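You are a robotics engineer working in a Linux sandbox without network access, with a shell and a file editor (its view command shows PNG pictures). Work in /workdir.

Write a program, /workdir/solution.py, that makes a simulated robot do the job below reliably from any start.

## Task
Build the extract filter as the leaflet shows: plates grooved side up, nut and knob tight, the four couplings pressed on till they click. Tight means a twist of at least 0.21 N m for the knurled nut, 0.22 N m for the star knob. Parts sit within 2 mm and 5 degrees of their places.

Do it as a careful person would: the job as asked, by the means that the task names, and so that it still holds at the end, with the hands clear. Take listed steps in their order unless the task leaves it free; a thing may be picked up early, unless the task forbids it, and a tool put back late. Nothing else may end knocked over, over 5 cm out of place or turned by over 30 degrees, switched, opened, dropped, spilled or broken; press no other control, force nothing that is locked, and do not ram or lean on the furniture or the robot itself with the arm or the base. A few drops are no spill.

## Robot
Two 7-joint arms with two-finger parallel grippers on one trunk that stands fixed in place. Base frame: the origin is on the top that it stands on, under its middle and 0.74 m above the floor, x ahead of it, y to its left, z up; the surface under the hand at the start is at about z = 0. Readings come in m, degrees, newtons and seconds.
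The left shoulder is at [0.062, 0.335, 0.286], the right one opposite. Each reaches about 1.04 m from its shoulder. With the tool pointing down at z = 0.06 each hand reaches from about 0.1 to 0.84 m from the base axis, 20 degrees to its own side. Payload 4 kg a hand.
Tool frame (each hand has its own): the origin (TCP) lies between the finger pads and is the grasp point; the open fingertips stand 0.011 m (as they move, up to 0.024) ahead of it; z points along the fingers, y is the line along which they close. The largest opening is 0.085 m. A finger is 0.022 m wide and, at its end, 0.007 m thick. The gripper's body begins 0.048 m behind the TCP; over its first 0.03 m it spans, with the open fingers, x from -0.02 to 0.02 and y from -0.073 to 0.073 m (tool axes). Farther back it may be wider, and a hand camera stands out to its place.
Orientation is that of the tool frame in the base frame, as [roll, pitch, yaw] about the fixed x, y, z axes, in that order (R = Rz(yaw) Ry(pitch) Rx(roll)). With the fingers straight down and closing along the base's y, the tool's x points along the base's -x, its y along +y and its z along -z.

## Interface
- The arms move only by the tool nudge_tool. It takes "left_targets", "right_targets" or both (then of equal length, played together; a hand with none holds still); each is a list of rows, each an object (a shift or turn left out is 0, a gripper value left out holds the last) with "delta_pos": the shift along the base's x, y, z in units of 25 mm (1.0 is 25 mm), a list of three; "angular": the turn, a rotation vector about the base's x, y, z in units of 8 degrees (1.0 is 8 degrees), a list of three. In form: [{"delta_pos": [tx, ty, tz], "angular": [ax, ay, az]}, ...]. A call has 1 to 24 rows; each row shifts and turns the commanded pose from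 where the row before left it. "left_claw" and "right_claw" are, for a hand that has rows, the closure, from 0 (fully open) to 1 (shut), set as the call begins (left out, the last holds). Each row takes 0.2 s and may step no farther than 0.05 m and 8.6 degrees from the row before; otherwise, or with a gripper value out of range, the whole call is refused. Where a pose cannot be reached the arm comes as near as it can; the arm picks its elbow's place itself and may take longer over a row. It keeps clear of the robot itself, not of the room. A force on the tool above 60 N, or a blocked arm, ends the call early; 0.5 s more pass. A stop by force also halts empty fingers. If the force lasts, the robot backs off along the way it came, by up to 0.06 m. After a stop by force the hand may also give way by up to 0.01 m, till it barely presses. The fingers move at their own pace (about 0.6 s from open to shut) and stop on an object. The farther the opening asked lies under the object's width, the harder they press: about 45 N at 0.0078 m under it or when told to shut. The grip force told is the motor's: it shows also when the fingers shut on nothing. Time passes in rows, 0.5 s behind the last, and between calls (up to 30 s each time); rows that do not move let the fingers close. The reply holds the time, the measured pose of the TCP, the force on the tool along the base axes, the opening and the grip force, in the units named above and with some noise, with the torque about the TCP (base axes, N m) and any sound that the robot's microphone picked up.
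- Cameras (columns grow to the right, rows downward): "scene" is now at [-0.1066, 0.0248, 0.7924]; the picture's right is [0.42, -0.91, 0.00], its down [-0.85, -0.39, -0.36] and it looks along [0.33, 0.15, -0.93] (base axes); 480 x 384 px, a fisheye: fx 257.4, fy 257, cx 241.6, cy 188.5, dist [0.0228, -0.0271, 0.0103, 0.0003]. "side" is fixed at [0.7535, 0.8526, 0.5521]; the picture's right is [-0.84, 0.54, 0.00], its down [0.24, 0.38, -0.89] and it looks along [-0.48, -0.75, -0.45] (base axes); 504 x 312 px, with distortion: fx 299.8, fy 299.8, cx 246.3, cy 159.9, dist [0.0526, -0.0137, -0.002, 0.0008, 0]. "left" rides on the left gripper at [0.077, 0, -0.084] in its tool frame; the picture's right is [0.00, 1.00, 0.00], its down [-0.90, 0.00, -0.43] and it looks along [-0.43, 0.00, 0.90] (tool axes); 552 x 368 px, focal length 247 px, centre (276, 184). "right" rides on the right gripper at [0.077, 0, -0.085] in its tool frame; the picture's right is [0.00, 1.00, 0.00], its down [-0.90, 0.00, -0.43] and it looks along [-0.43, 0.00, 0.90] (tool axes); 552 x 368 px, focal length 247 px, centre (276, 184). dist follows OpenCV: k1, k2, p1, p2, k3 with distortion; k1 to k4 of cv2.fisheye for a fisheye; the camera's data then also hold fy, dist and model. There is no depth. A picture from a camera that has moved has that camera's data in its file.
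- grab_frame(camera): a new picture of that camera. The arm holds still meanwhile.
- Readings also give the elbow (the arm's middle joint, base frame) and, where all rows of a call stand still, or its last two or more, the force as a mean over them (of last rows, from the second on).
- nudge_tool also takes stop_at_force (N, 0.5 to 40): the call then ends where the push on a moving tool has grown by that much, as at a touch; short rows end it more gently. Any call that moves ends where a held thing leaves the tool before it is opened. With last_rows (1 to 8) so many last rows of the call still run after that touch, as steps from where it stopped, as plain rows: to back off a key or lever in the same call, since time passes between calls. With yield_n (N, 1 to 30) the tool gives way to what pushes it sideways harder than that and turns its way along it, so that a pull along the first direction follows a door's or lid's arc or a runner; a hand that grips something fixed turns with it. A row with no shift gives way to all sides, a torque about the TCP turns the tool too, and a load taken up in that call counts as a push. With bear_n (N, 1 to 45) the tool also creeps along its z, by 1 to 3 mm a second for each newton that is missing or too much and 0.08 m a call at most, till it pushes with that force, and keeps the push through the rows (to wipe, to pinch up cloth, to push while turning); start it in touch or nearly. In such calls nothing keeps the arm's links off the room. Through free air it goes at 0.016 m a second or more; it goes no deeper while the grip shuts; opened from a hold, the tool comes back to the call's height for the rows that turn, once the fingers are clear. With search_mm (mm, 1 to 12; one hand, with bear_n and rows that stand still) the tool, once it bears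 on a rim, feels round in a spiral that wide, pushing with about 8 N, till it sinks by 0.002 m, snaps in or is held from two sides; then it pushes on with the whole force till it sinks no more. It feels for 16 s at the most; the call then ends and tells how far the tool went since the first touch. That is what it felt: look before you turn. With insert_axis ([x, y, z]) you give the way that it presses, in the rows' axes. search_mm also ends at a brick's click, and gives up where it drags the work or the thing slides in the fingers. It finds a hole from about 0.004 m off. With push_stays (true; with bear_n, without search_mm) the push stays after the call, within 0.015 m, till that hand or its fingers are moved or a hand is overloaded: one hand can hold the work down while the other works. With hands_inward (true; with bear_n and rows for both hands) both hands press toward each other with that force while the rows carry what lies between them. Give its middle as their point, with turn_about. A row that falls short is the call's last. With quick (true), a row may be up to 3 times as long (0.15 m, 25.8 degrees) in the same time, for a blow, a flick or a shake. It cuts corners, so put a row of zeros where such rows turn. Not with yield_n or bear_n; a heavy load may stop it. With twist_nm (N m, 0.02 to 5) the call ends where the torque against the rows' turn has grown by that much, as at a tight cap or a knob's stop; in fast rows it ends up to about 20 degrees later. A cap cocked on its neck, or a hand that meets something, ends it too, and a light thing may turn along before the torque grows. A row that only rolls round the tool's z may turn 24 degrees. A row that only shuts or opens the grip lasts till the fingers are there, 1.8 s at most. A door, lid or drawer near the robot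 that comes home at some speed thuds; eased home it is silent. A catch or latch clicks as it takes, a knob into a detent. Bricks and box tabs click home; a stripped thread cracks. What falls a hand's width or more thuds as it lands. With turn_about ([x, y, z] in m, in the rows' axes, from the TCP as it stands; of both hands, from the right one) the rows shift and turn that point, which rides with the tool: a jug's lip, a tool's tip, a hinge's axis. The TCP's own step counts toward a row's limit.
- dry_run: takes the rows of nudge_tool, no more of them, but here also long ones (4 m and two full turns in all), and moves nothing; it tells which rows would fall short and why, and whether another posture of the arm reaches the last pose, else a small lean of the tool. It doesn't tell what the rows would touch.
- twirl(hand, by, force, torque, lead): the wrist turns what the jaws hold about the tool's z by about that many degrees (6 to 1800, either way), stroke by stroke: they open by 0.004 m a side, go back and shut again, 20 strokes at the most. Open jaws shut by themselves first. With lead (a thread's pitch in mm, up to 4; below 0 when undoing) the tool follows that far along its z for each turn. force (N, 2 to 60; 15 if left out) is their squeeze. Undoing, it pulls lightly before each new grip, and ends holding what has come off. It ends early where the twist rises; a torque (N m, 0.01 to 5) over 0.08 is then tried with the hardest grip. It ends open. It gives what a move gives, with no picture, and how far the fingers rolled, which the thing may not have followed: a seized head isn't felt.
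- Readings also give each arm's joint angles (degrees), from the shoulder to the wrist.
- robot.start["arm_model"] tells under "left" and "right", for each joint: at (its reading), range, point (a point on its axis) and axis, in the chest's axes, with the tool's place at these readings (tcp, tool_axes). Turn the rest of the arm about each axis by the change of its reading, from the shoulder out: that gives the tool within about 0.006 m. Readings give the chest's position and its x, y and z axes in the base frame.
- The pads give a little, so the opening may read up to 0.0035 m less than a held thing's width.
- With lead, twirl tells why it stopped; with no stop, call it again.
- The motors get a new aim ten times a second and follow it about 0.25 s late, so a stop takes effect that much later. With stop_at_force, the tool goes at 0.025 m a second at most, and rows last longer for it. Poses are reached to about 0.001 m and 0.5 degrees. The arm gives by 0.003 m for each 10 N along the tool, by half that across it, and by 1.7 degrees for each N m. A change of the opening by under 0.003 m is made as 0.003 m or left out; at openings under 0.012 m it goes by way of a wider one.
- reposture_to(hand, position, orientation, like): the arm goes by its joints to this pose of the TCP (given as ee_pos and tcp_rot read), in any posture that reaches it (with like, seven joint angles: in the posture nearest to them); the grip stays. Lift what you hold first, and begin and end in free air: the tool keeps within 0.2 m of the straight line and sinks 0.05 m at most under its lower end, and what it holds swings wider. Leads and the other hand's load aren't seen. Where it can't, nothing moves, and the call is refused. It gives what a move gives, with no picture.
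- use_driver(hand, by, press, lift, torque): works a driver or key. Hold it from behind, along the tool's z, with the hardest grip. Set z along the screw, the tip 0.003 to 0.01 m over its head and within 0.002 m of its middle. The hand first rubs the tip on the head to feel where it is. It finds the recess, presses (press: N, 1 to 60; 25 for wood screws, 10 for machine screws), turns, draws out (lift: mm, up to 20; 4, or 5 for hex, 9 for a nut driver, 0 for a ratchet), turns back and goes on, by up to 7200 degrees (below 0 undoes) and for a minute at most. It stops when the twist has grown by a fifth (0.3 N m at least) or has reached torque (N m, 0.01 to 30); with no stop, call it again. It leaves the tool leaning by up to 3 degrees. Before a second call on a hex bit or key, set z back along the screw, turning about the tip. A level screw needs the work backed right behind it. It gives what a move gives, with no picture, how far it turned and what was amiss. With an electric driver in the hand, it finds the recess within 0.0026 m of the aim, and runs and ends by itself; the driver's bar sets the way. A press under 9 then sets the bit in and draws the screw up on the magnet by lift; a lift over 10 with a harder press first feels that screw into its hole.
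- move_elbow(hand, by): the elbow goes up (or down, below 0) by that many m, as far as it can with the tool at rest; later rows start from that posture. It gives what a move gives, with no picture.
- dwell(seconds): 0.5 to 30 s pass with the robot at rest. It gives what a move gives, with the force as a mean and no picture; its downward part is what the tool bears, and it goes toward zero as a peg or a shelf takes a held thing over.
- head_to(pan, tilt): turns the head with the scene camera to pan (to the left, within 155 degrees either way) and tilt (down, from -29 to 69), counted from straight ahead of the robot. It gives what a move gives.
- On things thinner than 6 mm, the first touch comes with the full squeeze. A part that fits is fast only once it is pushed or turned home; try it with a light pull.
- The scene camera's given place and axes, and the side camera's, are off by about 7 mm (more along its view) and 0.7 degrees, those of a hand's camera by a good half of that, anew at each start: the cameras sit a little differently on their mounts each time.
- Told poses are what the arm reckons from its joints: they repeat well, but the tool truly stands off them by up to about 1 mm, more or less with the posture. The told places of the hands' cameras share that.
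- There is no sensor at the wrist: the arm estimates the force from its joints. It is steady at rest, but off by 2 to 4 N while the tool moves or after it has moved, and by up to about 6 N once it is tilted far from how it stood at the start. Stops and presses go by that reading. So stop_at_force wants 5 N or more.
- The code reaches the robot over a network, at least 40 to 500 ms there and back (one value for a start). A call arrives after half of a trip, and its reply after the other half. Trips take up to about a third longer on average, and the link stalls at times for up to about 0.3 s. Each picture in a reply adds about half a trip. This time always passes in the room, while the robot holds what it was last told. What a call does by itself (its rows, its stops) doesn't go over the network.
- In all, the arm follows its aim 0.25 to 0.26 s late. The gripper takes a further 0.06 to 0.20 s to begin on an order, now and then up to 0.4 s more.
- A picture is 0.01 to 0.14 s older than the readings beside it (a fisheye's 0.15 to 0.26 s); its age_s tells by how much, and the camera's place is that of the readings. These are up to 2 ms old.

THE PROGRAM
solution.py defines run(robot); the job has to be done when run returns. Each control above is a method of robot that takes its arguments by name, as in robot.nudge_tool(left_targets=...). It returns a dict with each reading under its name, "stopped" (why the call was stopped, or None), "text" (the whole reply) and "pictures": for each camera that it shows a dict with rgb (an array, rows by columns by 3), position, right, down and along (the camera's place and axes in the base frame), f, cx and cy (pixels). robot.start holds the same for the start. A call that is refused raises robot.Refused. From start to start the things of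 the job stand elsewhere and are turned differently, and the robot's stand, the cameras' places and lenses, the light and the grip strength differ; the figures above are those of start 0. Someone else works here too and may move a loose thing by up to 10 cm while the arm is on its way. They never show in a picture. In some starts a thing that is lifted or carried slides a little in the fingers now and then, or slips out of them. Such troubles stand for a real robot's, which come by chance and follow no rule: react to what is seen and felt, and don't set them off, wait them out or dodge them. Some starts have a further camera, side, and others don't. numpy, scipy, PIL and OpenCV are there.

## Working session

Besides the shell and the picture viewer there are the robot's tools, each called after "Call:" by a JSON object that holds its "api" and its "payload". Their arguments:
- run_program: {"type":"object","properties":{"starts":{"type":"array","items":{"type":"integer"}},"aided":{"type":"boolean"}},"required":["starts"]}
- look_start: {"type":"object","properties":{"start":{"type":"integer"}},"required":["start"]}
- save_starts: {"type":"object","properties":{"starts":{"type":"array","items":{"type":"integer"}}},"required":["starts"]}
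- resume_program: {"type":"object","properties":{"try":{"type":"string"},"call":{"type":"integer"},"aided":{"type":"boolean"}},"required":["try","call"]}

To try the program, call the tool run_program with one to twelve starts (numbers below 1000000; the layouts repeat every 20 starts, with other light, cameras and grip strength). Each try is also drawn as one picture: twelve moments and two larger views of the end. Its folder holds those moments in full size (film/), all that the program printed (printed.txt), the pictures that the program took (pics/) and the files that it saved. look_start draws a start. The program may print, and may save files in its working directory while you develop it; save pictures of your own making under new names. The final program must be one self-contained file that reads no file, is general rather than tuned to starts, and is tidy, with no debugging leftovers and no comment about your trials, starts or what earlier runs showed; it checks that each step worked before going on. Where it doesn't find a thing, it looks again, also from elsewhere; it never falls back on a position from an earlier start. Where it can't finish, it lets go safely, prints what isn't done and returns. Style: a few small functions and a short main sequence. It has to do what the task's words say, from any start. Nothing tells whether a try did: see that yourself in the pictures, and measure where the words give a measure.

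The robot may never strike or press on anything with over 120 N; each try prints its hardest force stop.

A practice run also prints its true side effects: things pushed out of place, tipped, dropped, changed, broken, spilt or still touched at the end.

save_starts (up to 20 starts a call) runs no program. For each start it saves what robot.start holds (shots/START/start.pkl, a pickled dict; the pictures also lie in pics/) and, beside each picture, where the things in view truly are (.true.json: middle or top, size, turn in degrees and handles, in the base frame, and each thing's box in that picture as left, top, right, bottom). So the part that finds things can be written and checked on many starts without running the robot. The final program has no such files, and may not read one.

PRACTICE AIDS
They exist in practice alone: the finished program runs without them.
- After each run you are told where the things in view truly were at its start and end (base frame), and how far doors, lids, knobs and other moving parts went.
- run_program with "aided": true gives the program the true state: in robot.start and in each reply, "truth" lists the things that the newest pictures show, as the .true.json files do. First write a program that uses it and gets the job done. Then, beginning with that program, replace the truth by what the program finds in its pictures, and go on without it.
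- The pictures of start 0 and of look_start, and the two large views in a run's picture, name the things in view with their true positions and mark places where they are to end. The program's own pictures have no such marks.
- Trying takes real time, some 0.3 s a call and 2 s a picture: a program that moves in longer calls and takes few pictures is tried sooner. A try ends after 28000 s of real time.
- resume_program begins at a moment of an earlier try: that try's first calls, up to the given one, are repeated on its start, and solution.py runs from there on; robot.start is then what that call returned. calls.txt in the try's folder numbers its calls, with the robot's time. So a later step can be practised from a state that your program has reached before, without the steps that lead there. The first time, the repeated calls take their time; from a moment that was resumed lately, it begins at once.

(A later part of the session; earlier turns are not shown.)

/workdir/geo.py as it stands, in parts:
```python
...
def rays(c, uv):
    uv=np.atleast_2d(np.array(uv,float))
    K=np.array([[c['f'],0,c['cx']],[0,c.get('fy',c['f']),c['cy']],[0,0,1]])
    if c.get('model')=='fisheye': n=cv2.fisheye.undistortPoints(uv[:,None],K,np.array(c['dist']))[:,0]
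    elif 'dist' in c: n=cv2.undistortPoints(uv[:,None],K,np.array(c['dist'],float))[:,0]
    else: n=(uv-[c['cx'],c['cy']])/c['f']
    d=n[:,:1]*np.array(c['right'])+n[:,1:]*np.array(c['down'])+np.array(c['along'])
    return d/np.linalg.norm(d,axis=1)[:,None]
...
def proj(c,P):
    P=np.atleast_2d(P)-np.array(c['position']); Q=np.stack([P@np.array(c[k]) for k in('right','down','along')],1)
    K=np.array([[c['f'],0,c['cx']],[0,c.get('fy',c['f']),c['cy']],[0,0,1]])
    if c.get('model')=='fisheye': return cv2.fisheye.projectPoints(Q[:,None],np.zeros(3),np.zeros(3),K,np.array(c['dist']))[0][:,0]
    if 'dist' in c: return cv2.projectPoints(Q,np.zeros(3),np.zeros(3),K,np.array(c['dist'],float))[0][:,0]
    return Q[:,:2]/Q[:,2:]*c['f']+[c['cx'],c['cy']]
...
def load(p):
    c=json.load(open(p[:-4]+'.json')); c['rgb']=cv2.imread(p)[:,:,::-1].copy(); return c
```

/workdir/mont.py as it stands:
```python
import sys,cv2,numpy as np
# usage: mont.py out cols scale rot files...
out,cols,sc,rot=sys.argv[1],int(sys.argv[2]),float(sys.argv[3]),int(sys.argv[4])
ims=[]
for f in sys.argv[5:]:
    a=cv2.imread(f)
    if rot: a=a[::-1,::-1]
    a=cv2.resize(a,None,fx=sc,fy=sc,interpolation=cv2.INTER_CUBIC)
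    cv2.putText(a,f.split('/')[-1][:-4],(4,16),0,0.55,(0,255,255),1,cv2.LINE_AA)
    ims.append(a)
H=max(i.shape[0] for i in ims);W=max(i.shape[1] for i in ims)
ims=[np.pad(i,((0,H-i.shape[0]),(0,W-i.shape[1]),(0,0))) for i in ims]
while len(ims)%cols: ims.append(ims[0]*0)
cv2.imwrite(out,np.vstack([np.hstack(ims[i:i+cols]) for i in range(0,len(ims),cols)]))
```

Call:
{"api": "run_program", "payload": {"starts": [0]}}

```text
start 0: the program ran to its end; ended at 52 s after 47 calls; force stops 0; side effects: none; picture: runs/005_start0/film.png
truly, at the start (base frame, m): outlet plate middle [0.262, -0.102, 0.005], turned 9.0 degrees; filter pad middle [0.226, 0.486, 0.019], turned -95.0 degrees; inlet plate middle [0.018, -0.226, 0.005], turned 73.0 degrees; filter pad middle [0.218, 0.398, 0.019], turned -95.0 degrees; outlet plate middle [0.409, -0.135, 0.005], turned 78.0 degrees; filter pad middle [0.21, 0.31, 0.019], turned -95.0 degrees; inlet plate middle [0.127, 0.208, 0.005], turned 64.0 degrees; filter pad middle [0.302, 0.434, 0.019], turned -95.0 degrees; outlet plate middle [0.112, -0.044, 0.005], turned -75.0 degrees; filter pad middle [0.293, 0.347, 0.019], turned -95.0 degrees; pressure disc middle [0.266, -0.245, 0.005], turned 150.0 degrees; filter bell middle [0.532, -0.192, 0.068], turned 133.0 degrees; sealing washer middle [0.461, -0.298, 0.004], turned -111.0 degrees; knurled nut middle [0.167, 0.062, 0.007], turned 64.0 degrees; star knob middle [0.394, -0.389, 0.013], turned -110.0 degrees; inlet tail middle [0.411, 0.437, 0.011], turned -135.0 degrees
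truly, at the end (base frame, m): outlet plate middle [0.262, -0.102, 0.005], turned 9.0 degrees; filter pad middle [0.226, 0.486, 0.019], turned -95.0 degrees; inlet plate middle [0.018, -0.226, 0.005], turned 73.0 degrees; filter pad middle [0.218, 0.398, 0.019], turned -95.0 degrees; outlet plate middle [0.409, -0.135, 0.005], turned 78.0 degrees; filter pad middle [0.21, 0.31, 0.019], turned -95.0 degrees; inlet plate middle [0.127, 0.208, 0.005], turned 64.0 degrees; filter pad middle [0.302, 0.434, 0.019], turned -95.0 degrees; outlet plate middle [0.112, -0.044, 0.005], turned -75.0 degrees; filter pad middle [0.293, 0.347, 0.019], turned -95.0 degrees; pressure disc middle [0.266, -0.245, 0.005], turned 150.0 degrees; filter bell middle [0.532, -0.192, 0.068], turned 133.0 degrees; sealing washer middle [0.461, -0.298, 0.004], turned -111.0 degrees; knurled nut middle [0.167, 0.062, 0.007], turned 64.0 degrees; star knob middle [0.394, -0.389, 0.013], turned -110.0 degrees; inlet tail middle [0.411, 0.437, 0.011], turned -135.0 degrees
 0.3  ] -> [0.2507 0.1106 0.3002] rot err 0.4 [139.3 -53.3  37.8 131.4  50.1  72.8 136. ] F [0.7, -1.6, 1.6] t 31.4 None
left go [0.2705 0.1617 0.2191] -> [0.2685 0.1575 0.2265] rot err 0.7 [153.8 -80.3  23.7 144.9  57.6  97.1 119.4] F [0.6, -0.6, 0.7] t 33.1 None
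left go [0.2616 0.1863 0.1639] -> [0.2684 0.1574 0.2268] rot err 0.7 [153.9 -80.   23.8 144.9  57.5  97.1 119.2] F [0.7, -0.8, 0.7] t 34.0 None
left go [0.2684 0.1574 0.3768] -> [0.2685 0.1574 0.3774] rot err 0.1 [144.8 -63.5  20.2 120.6  48.4  97.1 134.5] F [-0.2, -1.0, 1.1] t 35.6 None
left go [0.25  0.111 0.3  ] -> [0.2498 0.1111 0.3001] rot err 0.5 [153.2 -32.5  69.3 110.6  30.7  83.5  88.4] F [-0.9, -0.7, 0.9] t 38.1 None
left go [0.3   0.211 0.3  ] -> [0.2998 0.2118 0.2998] rot err 0.7 [134.9 -43.8  59.  113.5  36.1  91.7  96.7] F [-0.7, -1.8, 0.8] t 39.2 None
right go [ 0.35 -0.1   0.33] -> [ 0.349  -0.0993  0.3316] rot err 0.2 [ 77.    9.8  46.5  93.8  -7.1  79.6 150.2] F [0.5, -0.6, -1.3] t 41.4 None
right go [0.3  0.   0.33] -> [ 0.2994 -0.0003  0.3305] rot err 0.3 [135.8 -57.3  63.  129.8  52.4  31.8 175.4] F [0.2, 0.2, 0.8] t 44.5 None
right go [ 0.3  -0.02  0.28] -> [ 0.3005 -0.0209  0.2797] rot err 0.2 [129.7 -57.9  98.6 145.1  80.7 -15.6 176.6] F [-1.1, 2.1, 0.4] t 46.0 None
left go [0.3   0.211 0.3  ] -> [0.2997 0.2101 0.2999] rot err 0.3 [111.  -19.5  65.1 113.4  18.2  76.1  38.5] F [-1.0, -1.2, 1.6] t 49.1 None
left go [0.3   0.211 0.3  ] -> [0.2996 0.2101 0.2998] rot err 0.4 [111.  -19.5  65.1 113.4  18.2  76.1  38.5] F [-0.7, -1.3, 1.7] t 50.5 None
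left go [0.3   0.211 0.3  ] -> [0.3007 0.2117 0.3007] rot err 0.2 [110.2 -20.   64.4 113.4  18.4  76.   38.2] F [-0.5, -1.2, 1.4] t 51.8 None
time_s: 51.8
left_ee_pos: [0.3007, 0.2117, 0.3007]
left_tcp_rot: [-180.0, -0.2, -89.9]
left_contact_force: [-0.5, -1.2, 1.4]
left_torque: [0.16, -0.33, -0.01]
left_opening: 0.0
left_finger_force: 34.9
left_joint angles: [110.2, -20.0, 64.4, 113.4, 18.4, 76.0, 38.2]
left_elbow: [0.116, 0.4569, 0.6831]
right_ee_pos: [0.3007, -0.0206, 0.28]
right_tcp_rot: [-179.2, 74.8, -89.3]
right_contact_force: [-0.9, 2.2, 0.4]
right_torque: [-0.54, -0.15, -0.26]
right_opening: 0.0853
right_finger_force: 0.1
right_joint angles: [129.7, -57.7, 98.5, 145.1, 80.7, -15.5, 176.4]
right_elbow: [0.2947, -0.5928, 0.5158]
left joints allow a turn about the tool's z of: [200.0, -230.0]
chest position: [-0.0001, -0.0002, 0.2859]
chest axes: [[1.0, 0.0, 0.0], [0.0, 1.0, 0.0], [0.0, 0.0, 1.0]]
head pan, tilt: [24.9, 68.8]
```

```bash
cd /workdir; P=runs/005_start0/pics; ls $P | grep png | tr '\n' ' '; grep " go " runs/005_start0/printed.txt | cut -c1-140 | head -16; F=($(ls $P/*.png | grep -v 000_)); python3 mont.py tmp/a.png 4 0.9 1 ${F[@]:0:12};  python3 mont.py tmp/b.png 3 1.2 1 ${F[@]:12:1} ${F[@]:14:5}
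```

```text
000_left.png 000_right.png 000_scene.png 000_side.png 005_left.png 008_left.png 010_left.png 012_left.png 015_left.png 017_left.png 019_left.png 022_left.png 024_left.png 027_left.png 029_left.png 031_left.png 036_left.png 039_left.png 047_right.png 049_right.png 051_right.png 054_right.png 056_right.png right go [ 0.33 -0.4   0.42] -> [ 0.3302 -0.4002  0.4184] rot err 0.3 [ 64.  -15.7  59.2  91.8  13.3  96.4 175.7] F [0.6, -0.4, 0.2] t 2.5 N
left go [0.2243 0.111  0.254 ] -> [0.2242 0.1106 0.2542] rot err 0.4 [ 26.2  -0.1 -26.7 117.1   0.2  63.  127.3] F [-0.5, -0.2, 1.9] t 4.1 N
left go [0.2432 0.0652 0.254 ] -> [0.2436 0.0647 0.2541] rot err 0.5 [ 31.3   7.2 -26.3 110.1   3.4  63.6  75.7] F [0.1, -0.5, 0.7] t 5.9 No
left go [0.289  0.0463 0.254 ] -> [0.2896 0.0466 0.2542] rot err 0.3 [ 34.6  12.1 -19.6 104.    4.6  64.4  33.9] F [-1.0, -2.0, 0.2] t 7.8 N
left go [0.3348 0.0652 0.254 ] -> [0.3347 0.0649 0.2545] rot err 0.2 [ 34.9  13.6 -11.  101.4   2.8  65.1  -1.7] F [-0.8, -1.2, 0.4] t 9.6 N
left go [0.3537 0.111  0.254 ] -> [0.3533 0.1117 0.2535] rot err 0.3 [ 34.2  11.4  -2.5 104.1   0.3  64.6 -36.6] F [0.0, -0.5, 0.8] t 11.4 N
left go [0.2572 0.111  0.2613] -> [0.2575 0.111  0.2617] rot err 0.4 [ 51.8  -5.2 -19.3 126.1  27.9  53.7 -86.7] F [0.5, -0.5, 1.4] t 13.0 N
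left go [0.2665 0.1335 0.2613] -> [0.2665 0.1329 0.2607] rot err 0.4 [ 80.8 -20.5  26.1 135.4  19.8  40.  -21.7] F [0.8, -1.0, 0.3] t 14.8 N
left go [0.289  0.1428 0.2613] -> [0.2885 0.1425 0.261 ] rot err 0.3 [114.4 -37.3  64.3 127.4  22.   51.4  29.2] F [-0.5, -0.5, 2.2] t 16.6 
left go [ 0.289  -0.0444  0.24  ] -> [ 0.2901 -0.0436  0.2409] rot err 0.5 [ 91.1  39.9  49.7  76.6 -14.8  90.3  47. ] F [-0.4, -1.4, -0.4] 
left go [0.1791 0.0011 0.24  ] -> [0.1791 0.0005 0.239 ] rot err 0.3 [114.4  21.4  42.2 102.    3.3  71.7  60.7] F [0.4, -0.6, 0.1] t 23.4 N
left go [0.1336 0.111  0.24  ] -> [0.1333 0.111  0.2404] rot err 0.3 [133.6  -7.9  31.8 130.   26.5  63.6  64.5] F [0.1, -1.1, 0.5] t 25.3 N
left go [0.3208 0.111  0.2613] -> [0.3207 0.1109 0.2603] rot err 0.3 [162.8 -47.   97.   93.7  23.4  91.  110.5] F [-1.6, -0.4, 2.8] t 27.5 
left go [0.25  0.111 0.3  ] -> [0.2495 0.1113 0.3006] rot err 0.7 [144.3 -22.9  71.8 111.   22.8  77.4 100.5] F [-0.4, -0.7, 0.8] t 28.9 Non
left go [0.25  0.111 0.3  ] -> [0.2507 0.1106 0.3002] rot err 0.4 [139.3 -53.3  37.8 131.4  50.1  72.8 136. ] F [0.7, -1.6, 1.6] t 31.4 None
left go [0.2705 0.1617 0.2191] -> [0.2685 0.1575 0.2265] rot err 0.7 [153.8 -80.3  23.7 144.9  57.6  97.1 119.4] F [0.6, -0.6, 0.7] t 33.1 N
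```

View /workdir/tmp/a.png

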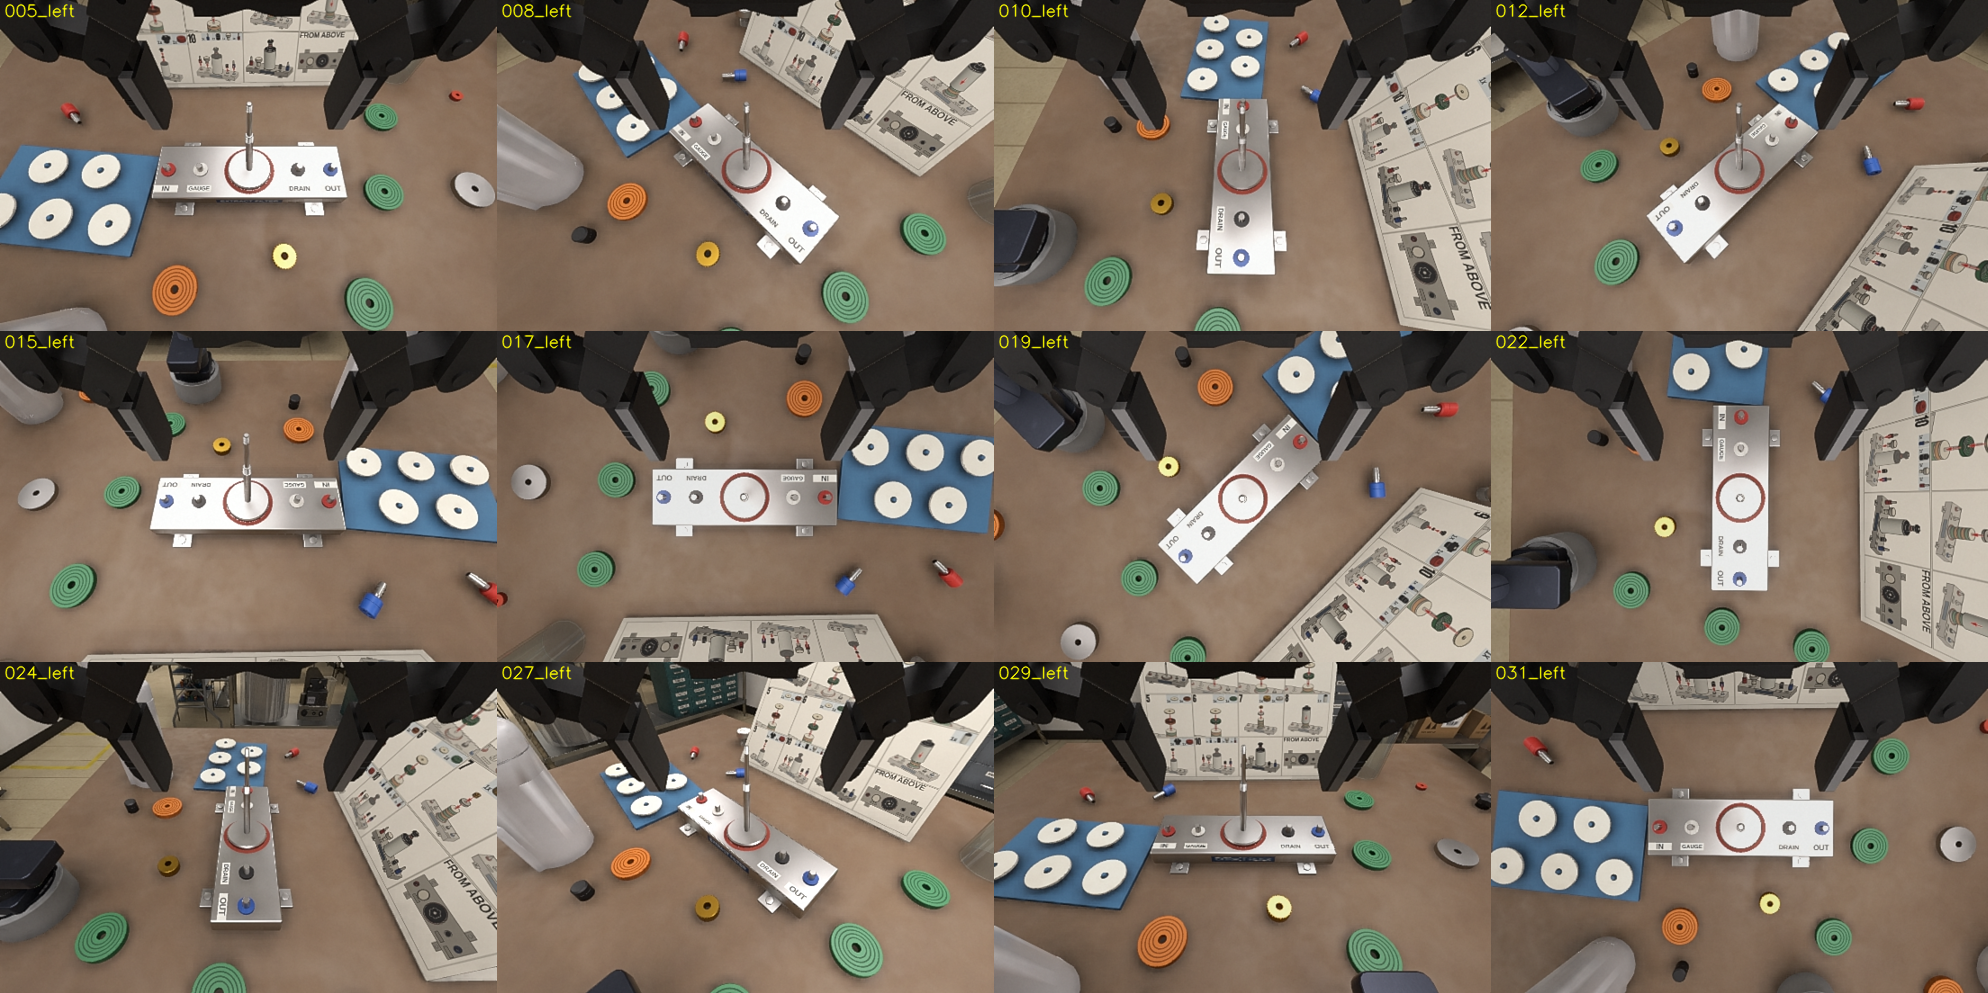

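View /workdir/tmp/b.png

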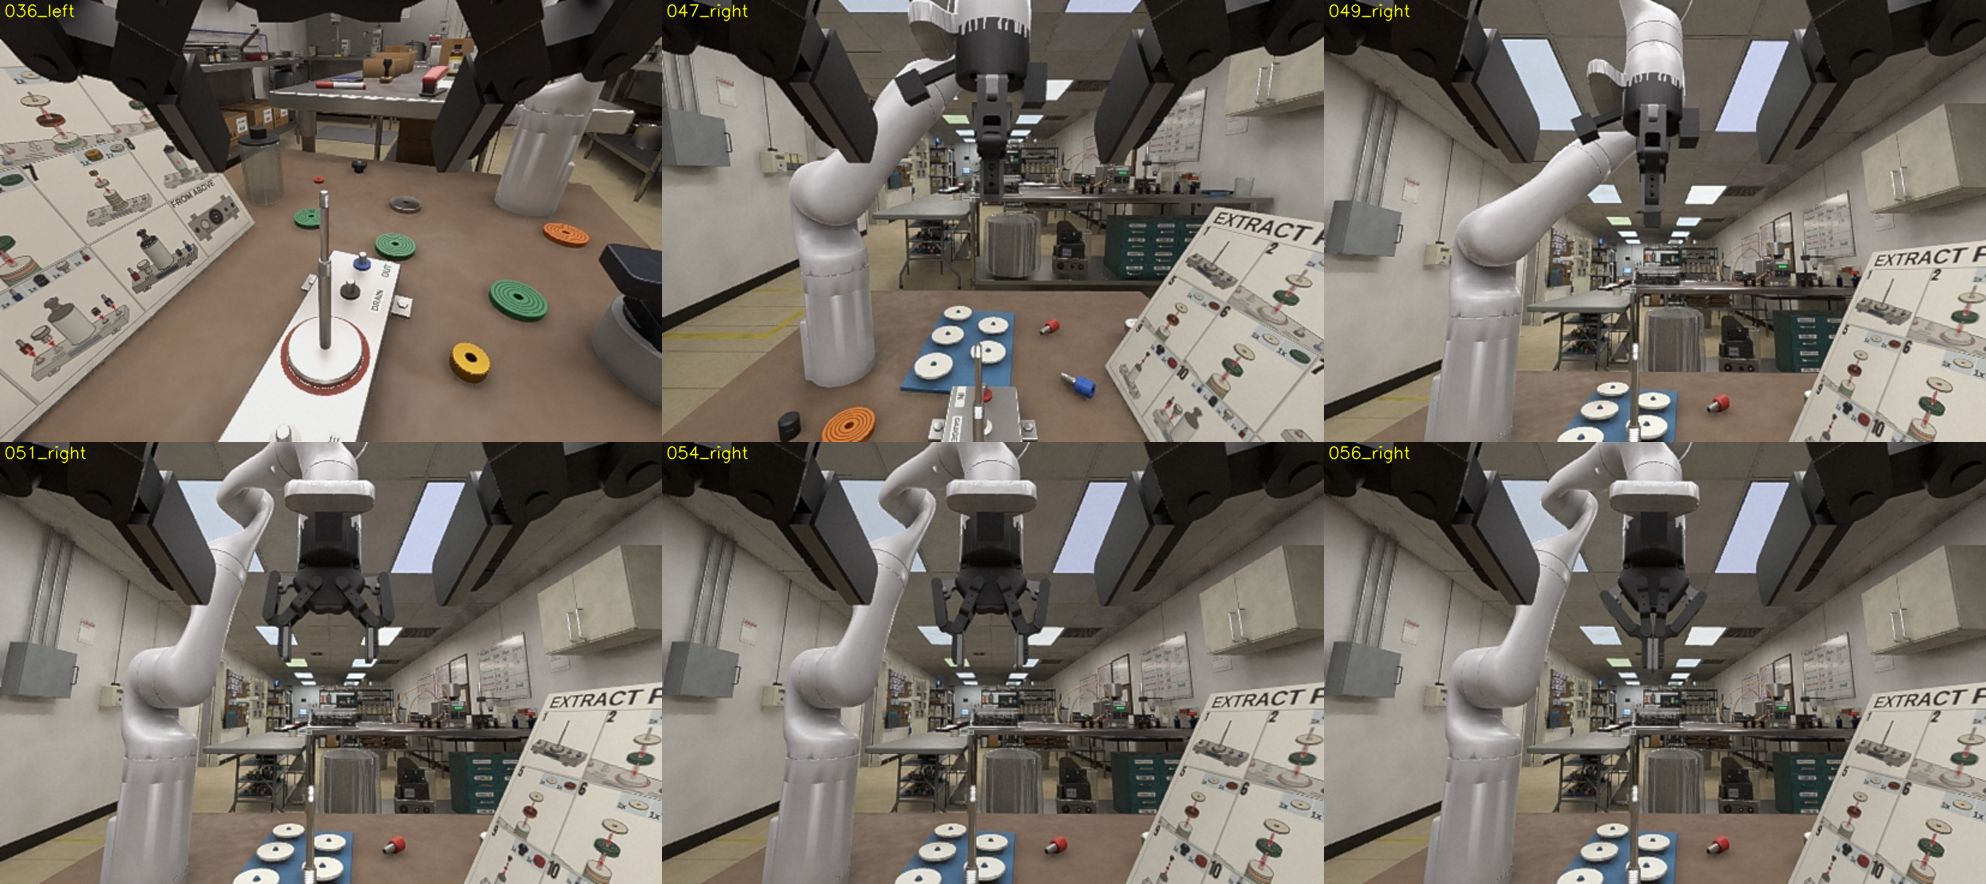

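```bash
cd /workdir; cat > tmp/o.py <<'E'
import sys; sys.path.insert(0,'.')
from geo import *
P='runs/005_start0/pics/'
def ortho(c,O,ex,ey,ru,rv,s,lab=0.02):
    u=np.arange(ru[0],ru[1],s);v=np.arange(rv[1],rv[0],-s)
    U,V=np.meshgrid(u,v); X=np.array(O)+U[...,None]*ex+V[...,None]*ey
    m=proj(c,X.reshape(-1,3)).reshape(*U.shape,2).astype('f4')
    im=cv2.remap(np.ascontiguousarray(c['rgb'][:,:,::-1]),m[...,0],m[...,1],cv2.INTER_CUBIC)
    im=(255*(im/255.)**0.6).astype('u1')
    for a in np.arange(np.ceil(ru[0]/lab),ru[1]/lab)*lab:
        x=int((a-ru[0])/s); im[::4,x]=(0,255,255); cv2.putText(im,'%d'%round(a*1000),(x+2,12),0,.4,(0,0,255),1)
    for a in np.arange(np.ceil(rv[0]/lab),rv[1]/lab)*lab:
        y=min(int((rv[1]-a)/s),len(im)-1); im[y,::4]=(0,255,255); cv2.putText(im,'%d'%round(a*1000),(2,y-2),0,.4,(0,0,255),1)
    return im
if __name__=='__main__':
    X,Y,Z=np.eye(3)
    a=ortho(load(P+'049_right.png'),[0.2998,0.2118,0.2998],X,Z,(-.11,.09),(-.04,.22),0.0004)
    b=ortho(load(P+'051_right.png'),[0.2997,0.2101,0.2999],X,Z,(-.1,.1),(-.04,.22),0.0004)
    c=ortho(load(P+'054_right.png'),[0.2997,0.2101,0.2999],X,Z,(-.09,.09),(-.04,.22),0.0004)
    d=ortho(load(P+'056_right.png'),[0.3007,0.2117,0.3007],X,Z,(-.09,.09),(-.04,.22),0.0004)
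    cv2.imwrite('tmp/a.png',np.hstack([a,b,c,d]))
E
python3 tmp/o.py
```

```text
(no output)
```

View /workdir/tmp/a.png

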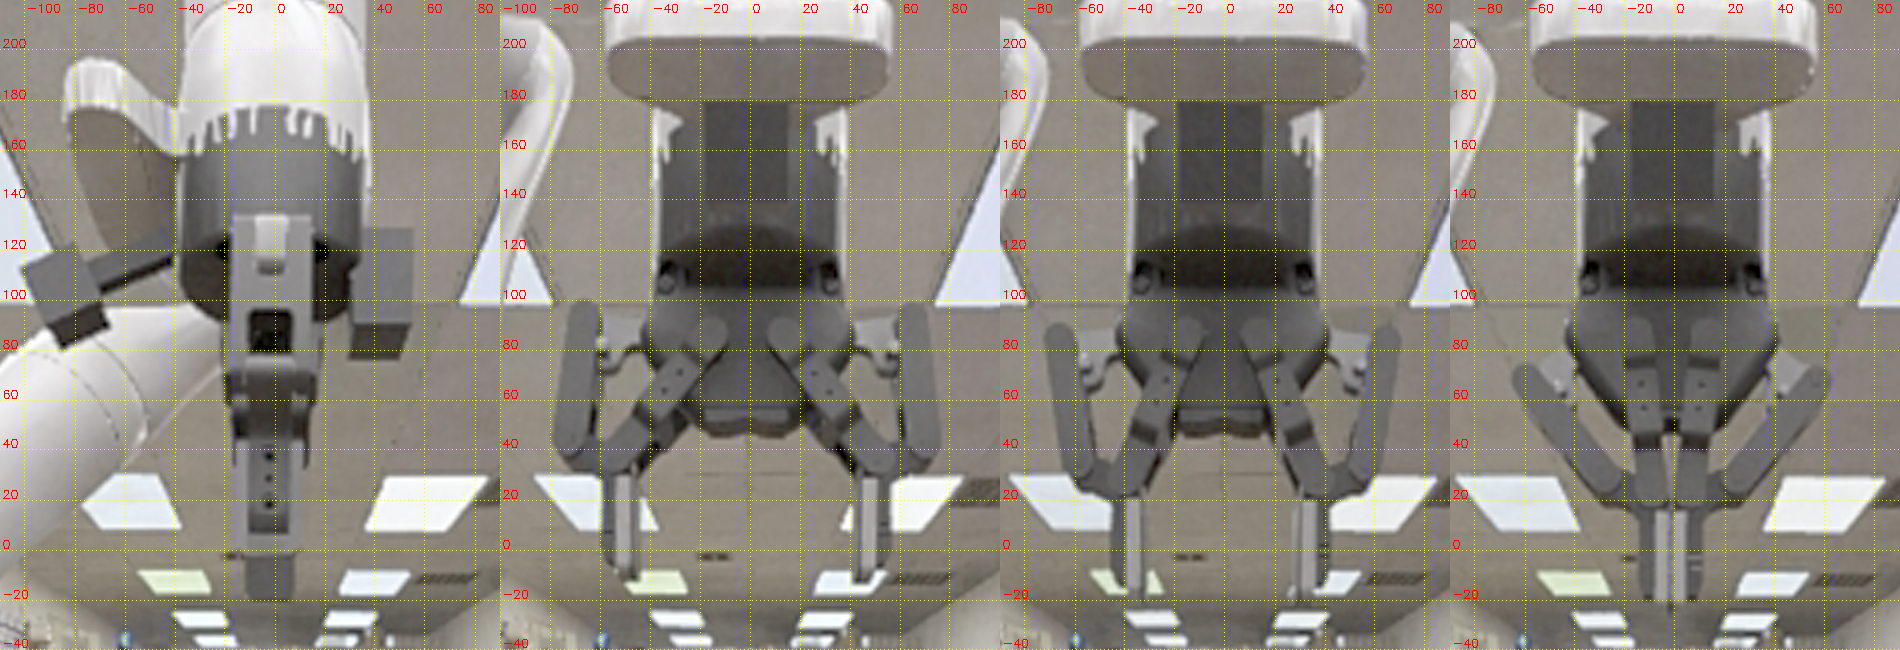

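```bash
cd /workdir
cat > tmp/ba.py <<'E'
import sys,glob; sys.path.insert(0,'.')
from geo import *
from scipy.optimize import least_squares
from scipy.spatial.transform import Rotation as Rot
from scipy.ndimage import map_coordinates
np.set_printoptions(suppress=True,precision=4,linewidth=200)
def corr(c,m):
    A=np.array([c['right'],c['down'],c['along']]).T
    u,s,vt=np.linalg.svd(A);A=u@vt
    B=A@Rot.from_rotvec(m[3:6]).as_matrix()
    d=dict(c); d['position']=np.array(c['position'])+A@m[:3]; d['right'],d['down'],d['along']=B.T
    if len(m)>6: d['f']=c['f']*(1+m[6])
    return d
def gap(c,uv,xy,shape):
    d=rays(c,uv); o=np.array(c['position'])-[xy[0],xy[1],0]
    t=-(d[:,:2]@o[:2])/(d[:,:2]**2).sum(1); out=[]
    for r,z0,z1 in shape:
        a,b=(z0-o[2])/d[:,2],(z1-o[2])/d[:,2]
        tc=np.clip(t,np.minimum(a,b),np.maximum(a,b))
        out.append(np.linalg.norm(o[:2]+tc[:,None]*d[:,:2],axis=1)-r)
    return np.min(out,0)
def edges(c,xy,shape,score,reach=4):
    pts=np.array([[xy[0]+s*r,xy[1]+t*r,z] for r,z0,z1 in shape for z in(z0,z1) for s in(-1,1) for t in(-1,1)])
    q=proj(c,pts); lo=np.floor(q.min(0)).astype(int)-2; hi=np.ceil(q.max(0)).astype(int)+2
    if (lo<3).any() or hi[0]>548 or hi[1]>364: return None
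    U,V=np.meshgrid(np.arange(lo[0],hi[0]),np.arange(lo[1],hi[1]))
    g=gap(c,np.c_[U.ravel(),V.ravel()],xy,shape).reshape(U.shape)
    cs=cv2.findContours((g<0).astype('u1'),cv2.RETR_EXTERNAL,cv2.CHAIN_APPROX_NONE)[0]
    k=np.vstack(cs)[:,0]; gy,gx=np.gradient(g); n=np.c_[gx[k[:,1],k[:,0]],gy[k[:,1],k[:,0]]]; s=np.linalg.norm(n,axis=1); n/=s[:,None]
    p=k+lo-n*(g[k[:,1],k[:,0]]/s)[:,None]
    t=np.arange(-reach,reach+.01,.25); S=p[:,None]+t[None,:,None]*n[:,None]
    v=map_coordinates(score,[S[...,1],S[...,0]],order=1)
    dv=(v[:,:-6]-v[:,6:]); j=dv.argmax(1); 
    w=np.clip(dv-0.5*dv.max(1)[:,None],0,None)*(abs(np.arange(dv.shape[1])-j[:,None])<7); tt=(w*t[3:-3]).sum(1)/(w.sum(1)+1e-9)
    ok=dv.max(1)>0.5*np.median(dv.max(1))
    return (p+tt[:,None]*n)[ok],s[ok]
def sc(c,kind):
    a=c['rgb'].astype('f4'); r,g,b=a.transpose(2,0,1); S=r+g+b+30
    return {'g':(g-r)/S,'o':(r-b)/S,'r':(r-g)/S,'b':(b-r)/S,'p':(r)/255}[kind]
if __name__=='__main__':
    fs=[f for f in sorted(glob.glob('runs/005_start0/pics/*left.png'))][1:13]
    C=[load(f) for f in fs]
    things=[('g',[.262,-.102],[.029,0,.01]),('g',[.409,-.135],[.029,0,.01]),('g',[.112,-.044],[.029,0,.01]),('o',[.127,.208],[.029,0,.01]),
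     ('p',[.21,.31],[.029,.017,.021]),('p',[.293,.347],[.029,.017,.021]),('p',[.218,.398],[.029,.017,.021]),
     ('r',[.288,.112],[.037,.035,.0351]),('r',[.29,.227],[.011,.035,.038]),('b',[.287,-.004],[.011,.035,.038])]
    x=np.r_[np.zeros(7),np.array([t[1]+[0,0] for t in things]).ravel()]
    def shp(i,x): v=x[7+4*i:11+4*i]; r,a,b=things[i][2]; return v[:2],[(r+v[2],a+v[3],b+v[3])]
    for reach in (8,6,4,3):
        obs=[]
        for k,c in enumerate(C):
            for i,t in enumerate(things):
                e=edges(corr(c,x[:7]),*shp(i,x),sc(c,t[0]),reach)
                if e is None: continue
                m=e[0].mean(0)
                if m[1]>200 and (m[0]<230 or m[0]>330) or m[1]>320: continue
                obs.append((k,i,e[0][::3],e[1][::3]))
        def res(x,split=False):
            cc=[corr(c,x[:7]) for c in C]
            r=[gap(cc[k],p,*shp(i,x))/s for k,i,p,s in obs]
            return r if split else np.r_[np.concatenate(r),x[6]*1e5]
        x=least_squares(res,x,loss='cauchy',f_scale=.5,x_scale=1e-3).x
    print(x[:3]*1000,np.degrees(x[3:6]),x[6]); print(x[7:].reshape(-1,4)*1000)
    np.save('tmp/cal0.npy',x[:6])
    for k in range(len(C)):
        out=[]
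        for kk,i,p,s in obs:
            if kk==k:
                xy,sh=shp(i,x); c=corr(C[k],x[:7])
                f=least_squares(lambda d:gap(c,p,xy+d,sh)/s,[0,0],loss='cauchy',f_scale=.5,x_scale=1e-3)
                out.append('%d:%5.2f,%5.2f'%(i,*(f.x*1000)))
        print(k,' '.join(out))
E
time python3 tmp/ba.py
```

```text
[-0.2733  1.5557  2.423 ] [-0.0009  0.2631 -0.2036] -2.0329534144097676e-08
[[ 261.4863  -98.2959   -1.3641    1.8334]
 [ 405.8039 -130.9474   -1.5733    1.5042]
 [ 114.416   -40.9996   -1.3201    2.2169]
 [ 129.2913  206.621    -0.3102    2.6791]
 [ 210.4667  307.0918   -1.0354    0.839 ]
 [ 292.983   342.5667   -1.0554    0.9832]
 [ 218.8766  393.1036   -1.2595    0.8409]
 [ 289.3796  110.0794    0.4475   -6.5273]
 [ 289.643   233.0413   -0.4369   -6.1675]
 [ 289.1364  -12.7482   -0.9364   -5.5658]]
0 0:-0.77, 0.47 3:-0.29, 0.10 4:-0.39, 0.13 5:-0.55,-0.12 6:-0.33, 0.08 7:-0.42, 0.18 8:-0.67,-0.19 9:-0.69, 0.39
1 1:-0.07, 0.22 3: 0.01, 0.26 7:-0.07, 0.44 9: 0.07, 0.39
2 2:-0.12, 0.15 4: 0.33, 0.06 5: 0.51, 0.05 6: 0.40, 0.19 7: 0.04,-0.15 8:-0.03,-0.18 9:-0.04, 0.01
3 0:-0.13, 0.18 2: 0.05, 0.28 3:-0.80,-0.49 7:-0.21, 0.23 9:-0.31, 0.06
4 0:-0.30, 0.44 1:-0.19, 0.10 5:-0.46, 0.57 7:-0.56, 0.42 8:-0.47, 0.28 9:-0.26, 0.37
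5 1: 0.66,-0.48 5: 0.32,-0.17 7: 0.30, 0.03 8: 0.19, 0.01 9: 0.26,-0.32
6 0: 0.12,-0.26 2:-0.10,-0.14 3: 0.12,-0.11 7: 0.08,-0.26 9: 0.17,-0.38
7 0: 0.69,-0.25 2: 0.43,-0.30 7: 0.42,-0.26 8: 0.32,-0.08 9: 0.61,-0.43
8 2:-0.33,-0.18 4:-0.50, 0.34 5:-0.50, 0.22 6:-0.36, 0.48 7:-0.41,-0.61 8:-0.66, 1.32 9:-0.23,-0.67
9 1:-0.05,-0.08 3:-0.28, 0.09 7:-0.41,-0.40 8:-0.45, 0.42 9:-0.54, 0.02
10 0: 1.06,-1.15 2: 0.16, 0.06 3: 0.15,-0.08 4: 0.21, 0.10 5:-0.07,-0.22 6: 0.25, 0.02 7: 0.28, 0.01 8: 0.01,-0.23 9: 0.36,-0.26
11 0: 0.62,-0.17 2: 0.58, 0.14 3: 0.44,-0.44 4: 0.26,-0.25 5: 0.22,-0.08 6: 0.23,-0.11 7: 0.37,-0.17 8: 0.12, 0.07 9: 0.74,-0.32
real	0m5.868s
user	0m8.780s
sys	0m0.204s
```

```bash
cd /workdir; sed -e 's/x\[6\]\*1e5/x[6]*1e0/' tmp/ba.py > tmp/ba2.py; sed -i 's/for reach in (8,6,4,3)/for reach in (8,8,6,6,4,3)/' tmp/ba2.py; cat >> tmp/ba2.py <<'E'
    ims=[]
    for k in (0,5):
        im=cv2.resize(np.ascontiguousarray(C[k]['rgb'][:,:,::-1]),None,fx=3,fy=3,interpolation=cv2.INTER_CUBIC)
        for kk,i,p,s in obs:
            if kk==k:
                for u in p: cv2.circle(im,tuple(int(v) for v in (u+.5)*3),1,(255,0,255),-1)
        ims.append(im[:750])
    cv2.imwrite('tmp/a.png',np.vstack(ims))
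E
python3 tmp/ba2.py
```

```text
[-0.1863  1.8962  4.4073] [ 0.0535  0.2498 -0.1789] -0.004939782612887404
[[ 261.4065  -98.1126   -1.3993    1.902 ]
 [ 405.514  -130.7137   -1.6305    1.6406]
 [ 114.6157  -40.6817   -1.4015    2.4272]
 [ 129.5655  206.5279   -0.3758    2.8757]
 [ 210.6354  306.8748   -1.0746    0.9846]
 [ 293.0726  342.3586   -1.0879    1.0493]
 [ 219.0671  392.7369   -1.3092    1.0387]
 [ 289.3746  110.0811    0.4018   -6.477 ]
 [ 289.7055  232.9218   -0.4488   -6.1538]
 [ 289.055   -12.5629   -0.9569   -5.4857]]
0 0:-0.76, 0.49 3:-0.18, 0.11 4:-0.35, 0.11 5:-0.54,-0.13 6:-0.30, 0.03 7:-0.37, 0.15 8:-0.64,-0.18 9:-0.67, 0.36
1 1:-0.04, 0.24 3:-0.04, 0.27 7:-0.05, 0.45 9: 0.11, 0.42
2 2:-0.10, 0.17 4: 0.30, 0.07 5: 0.53, 0.08 6: 0.38, 0.25 7: 0.04,-0.13 8:-0.04,-0.16 9:-0.02, 0.08
3 0:-0.14, 0.30 2: 0.04, 0.17 3:-0.35, 0.09 7:-0.22, 0.23 9:-0.31, 0.08
4 0:-0.26, 0.43 1:-0.19, 0.13 5:-0.44, 0.54 7:-0.56, 0.41 8:-0.51, 0.28 9:-0.23, 0.33
5 1: 0.76,-0.61 5: 0.31,-0.15 7: 0.28, 0.03 8: 0.15, 0.02 9: 0.27,-0.39
6 0: 0.14,-0.31 2:-0.11,-0.13 3: 0.02,-0.30 7: 0.06,-0.24 9: 0.19,-0.41
7 0: 0.70,-0.41 2: 0.32,-0.39 7: 0.42,-0.24 8: 0.30,-0.14 9: 0.63,-0.48
8 2:-0.27,-0.17 4:-0.60, 0.29 5:-0.54, 0.31 6:-0.47, 0.53 7:-0.40,-0.64 8:-0.67, 1.31 9:-0.26,-0.61
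9 1:-0.08,-0.08 3:-0.42, 0.04 7:-0.43,-0.42 8:-0.55, 0.42 9:-0.51, 0.01
10 0: 0.98,-1.17 2: 0.20, 0.13 3: 0.21,-0.08 4: 0.21, 0.11 5:-0.09,-0.12 6: 0.21, 0.05 7: 0.25, 0.01 8: 0.01,-0.17 9: 0.29,-0.34
11 0: 0.63,-0.21 2: 0.44,-0.01 3: 0.33,-0.37 4: 0.26,-0.22 5: 0.24,-0.14 6: 0.27,-0.09 7: 0.40,-0.18 8: 0.19, 0.08 9: 0.79,-0.36
```

View /workdir/tmp/a.png

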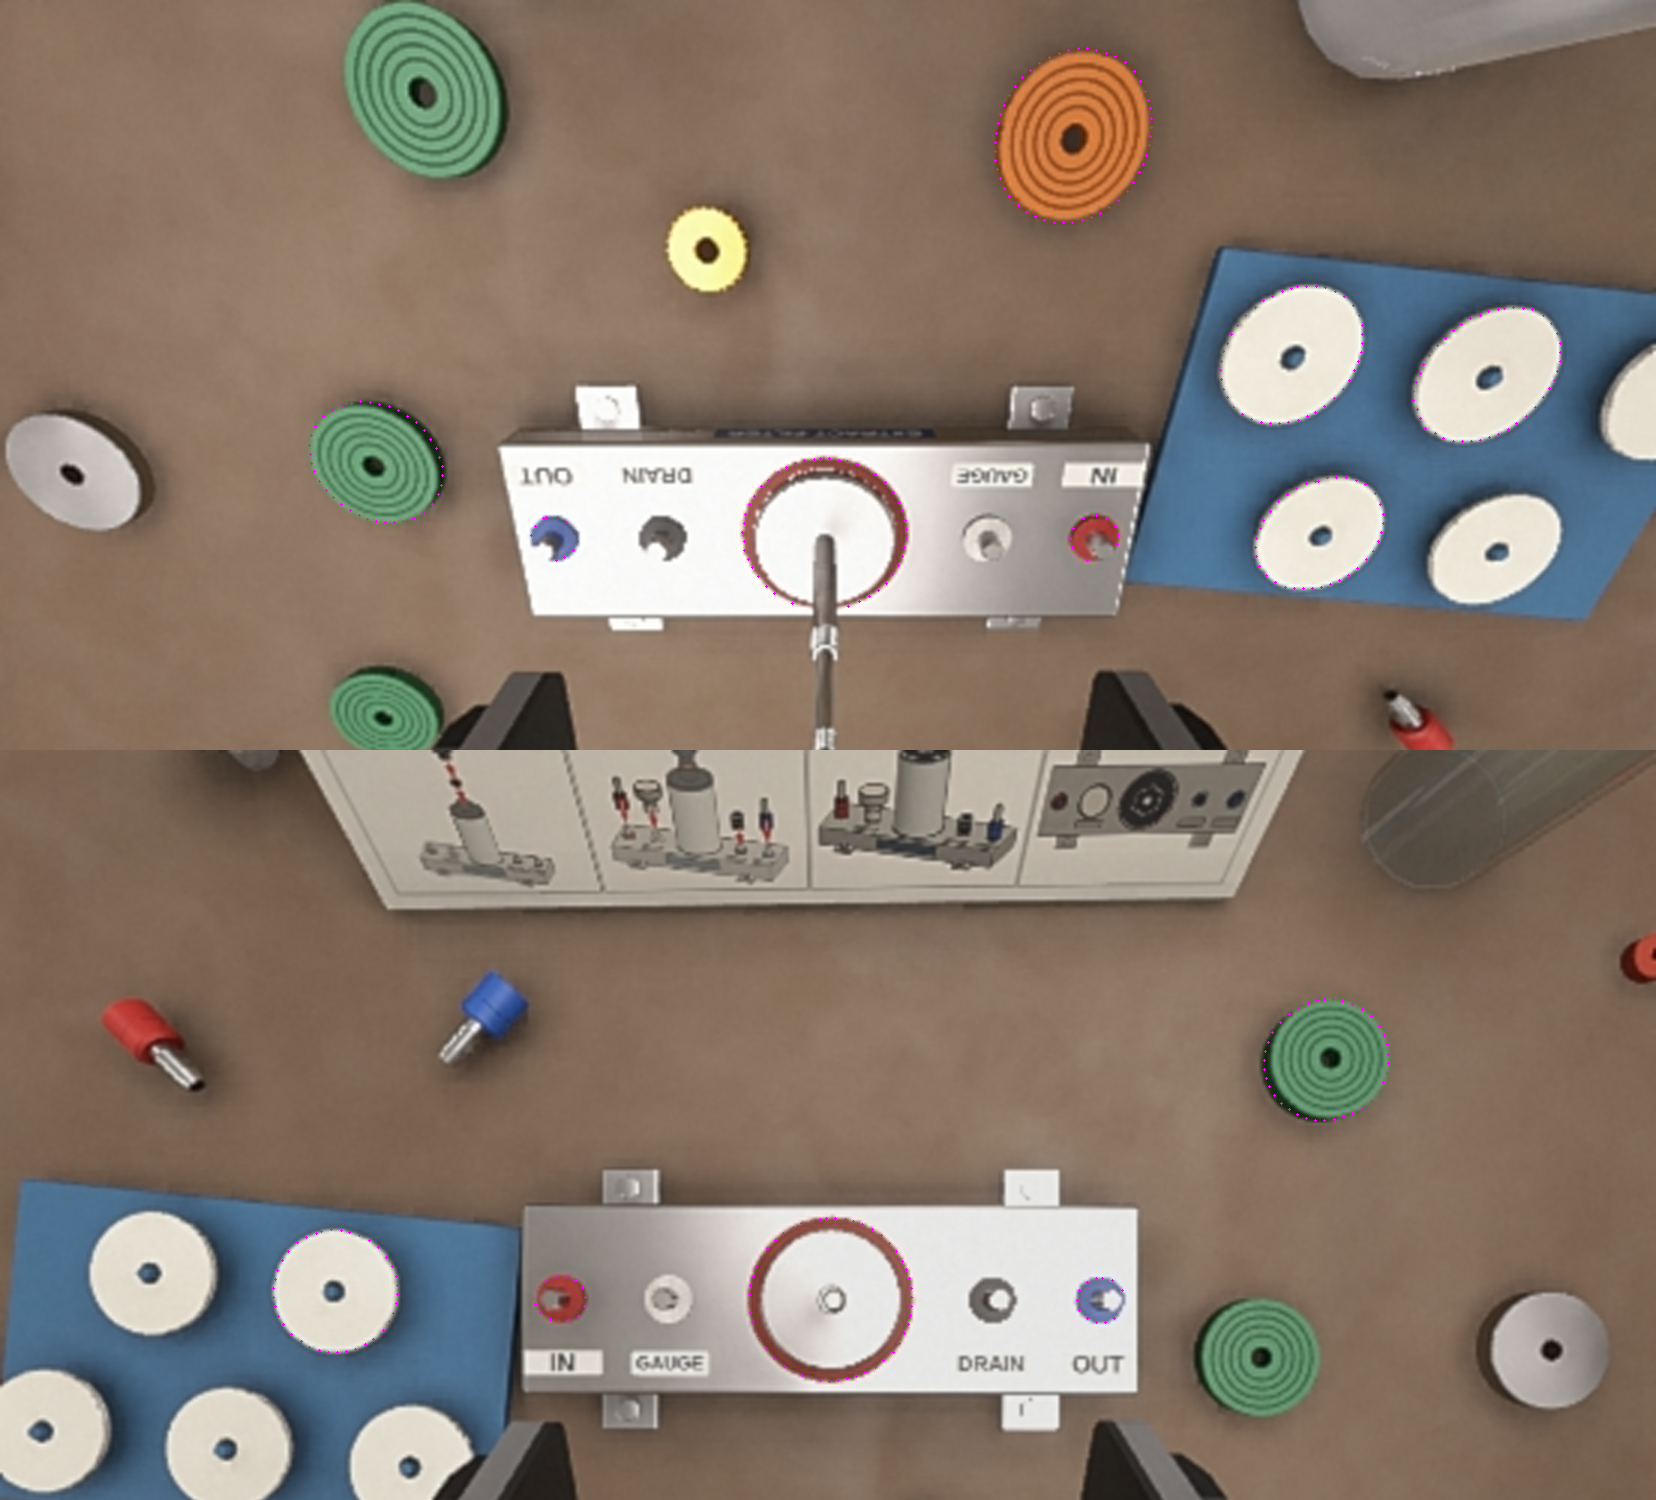

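```bash
cd /workdir; sed -e "s#C=\[load(f) for f in fs\]#C=[load(f) for f in fs+['runs/003_start0/pics/%03d_left.png'%i for i in (20,22,34,0)]]#" -e 's/\[.037,.035,.0351\]/[.0375,.030,.0301]/; s/\[.011,.035,.038\]/[.0105,.030,.033]/g; s/\.29,\.227/.29,.235/; s/\.287,-\.004/.289,-.015/; s/for reach in (8,6,4,3)/for reach in (8,8,6,6,4,3)/' tmp/ba.py > tmp/ba2.py; python3 tmp/ba2.py | head -11; cat > tmp/o2.py <<'E'
import sys; sys.path.insert(0,'.'); sys.path.insert(0,'tmp')
from o import *
from ba import corr
m=np.load('tmp/cal0.npy')
def side(f,O,ru,rv,s,lab=0.01):
    c=corr(load(f),m); d=np.array(O)-c['position']; d[2]=0; d/=np.linalg.norm(d)
    return ortho(c,O,np.array([d[1],-d[0],0]),np.array([0,0,1.]),ru,rv,s,lab)
Q='runs/003_start0/pics/'
ims=[side(P+'036_left.png',[.2894,.1101,0],(-.045,.045),(0.0,.2),.0002),side(P+'029_left.png',[.2894,.1101,0],(-.03,.03),(0.0,.2),.0002),
 np.vstack([side(Q+'034_left.png',[.2896,.235,0],(-.025,.025),(0.0,.1),.0002),side(Q+'022_left.png',[.2896,.235,0],(-.025,.025),(0.0,.1),.0002)]),
 np.vstack([side(Q+'022_left.png',[.2895,.182,0],(-.025,.025),(0.0,.1),.0002),side(P+'036_left.png',[.2893,.038,0],(-.025,.025),(0.0,.1),.0002)])]
c=corr(load(P+'017_left.png'),m)
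top=ortho(c,[.2894,.1101,.030],np.array([1.,0,0]),np.array([0,1.,0]),(-.07,.07),(-.15,.15),.0003,.01)
ims.append(top[:1000]); ims=[i[:1000] for i in ims]
cv2.imwrite('tmp/a.png',np.hstack(ims))
E
python3 tmp/o2.py
```

```text
[-0.5424  1.9345 -3.0975] [ 0.0313  0.2871 -0.1605] -1.7707698819860463e-08
[[ 260.8754 -101.6184   -0.8773    1.3683]
 [ 407.4386 -134.7305   -1.058     1.4661]
 [ 111.5927  -43.2862   -0.8415    2.0436]
 [ 126.8926  208.1261    0.1627    2.6269]
 [ 209.6388  310.6333   -0.4735    0.4839]
 [ 293.0536  346.4994   -0.5193    0.5317]
 [ 218.1228  397.9755   -0.2719    0.5476]
 [ 289.338   110.2478    0.6388   -1.8416]
 [ 289.6894  235.216     0.1848   -1.4827]
 [ 289.0857  -14.6836   -0.2904   -0.6472]]
```

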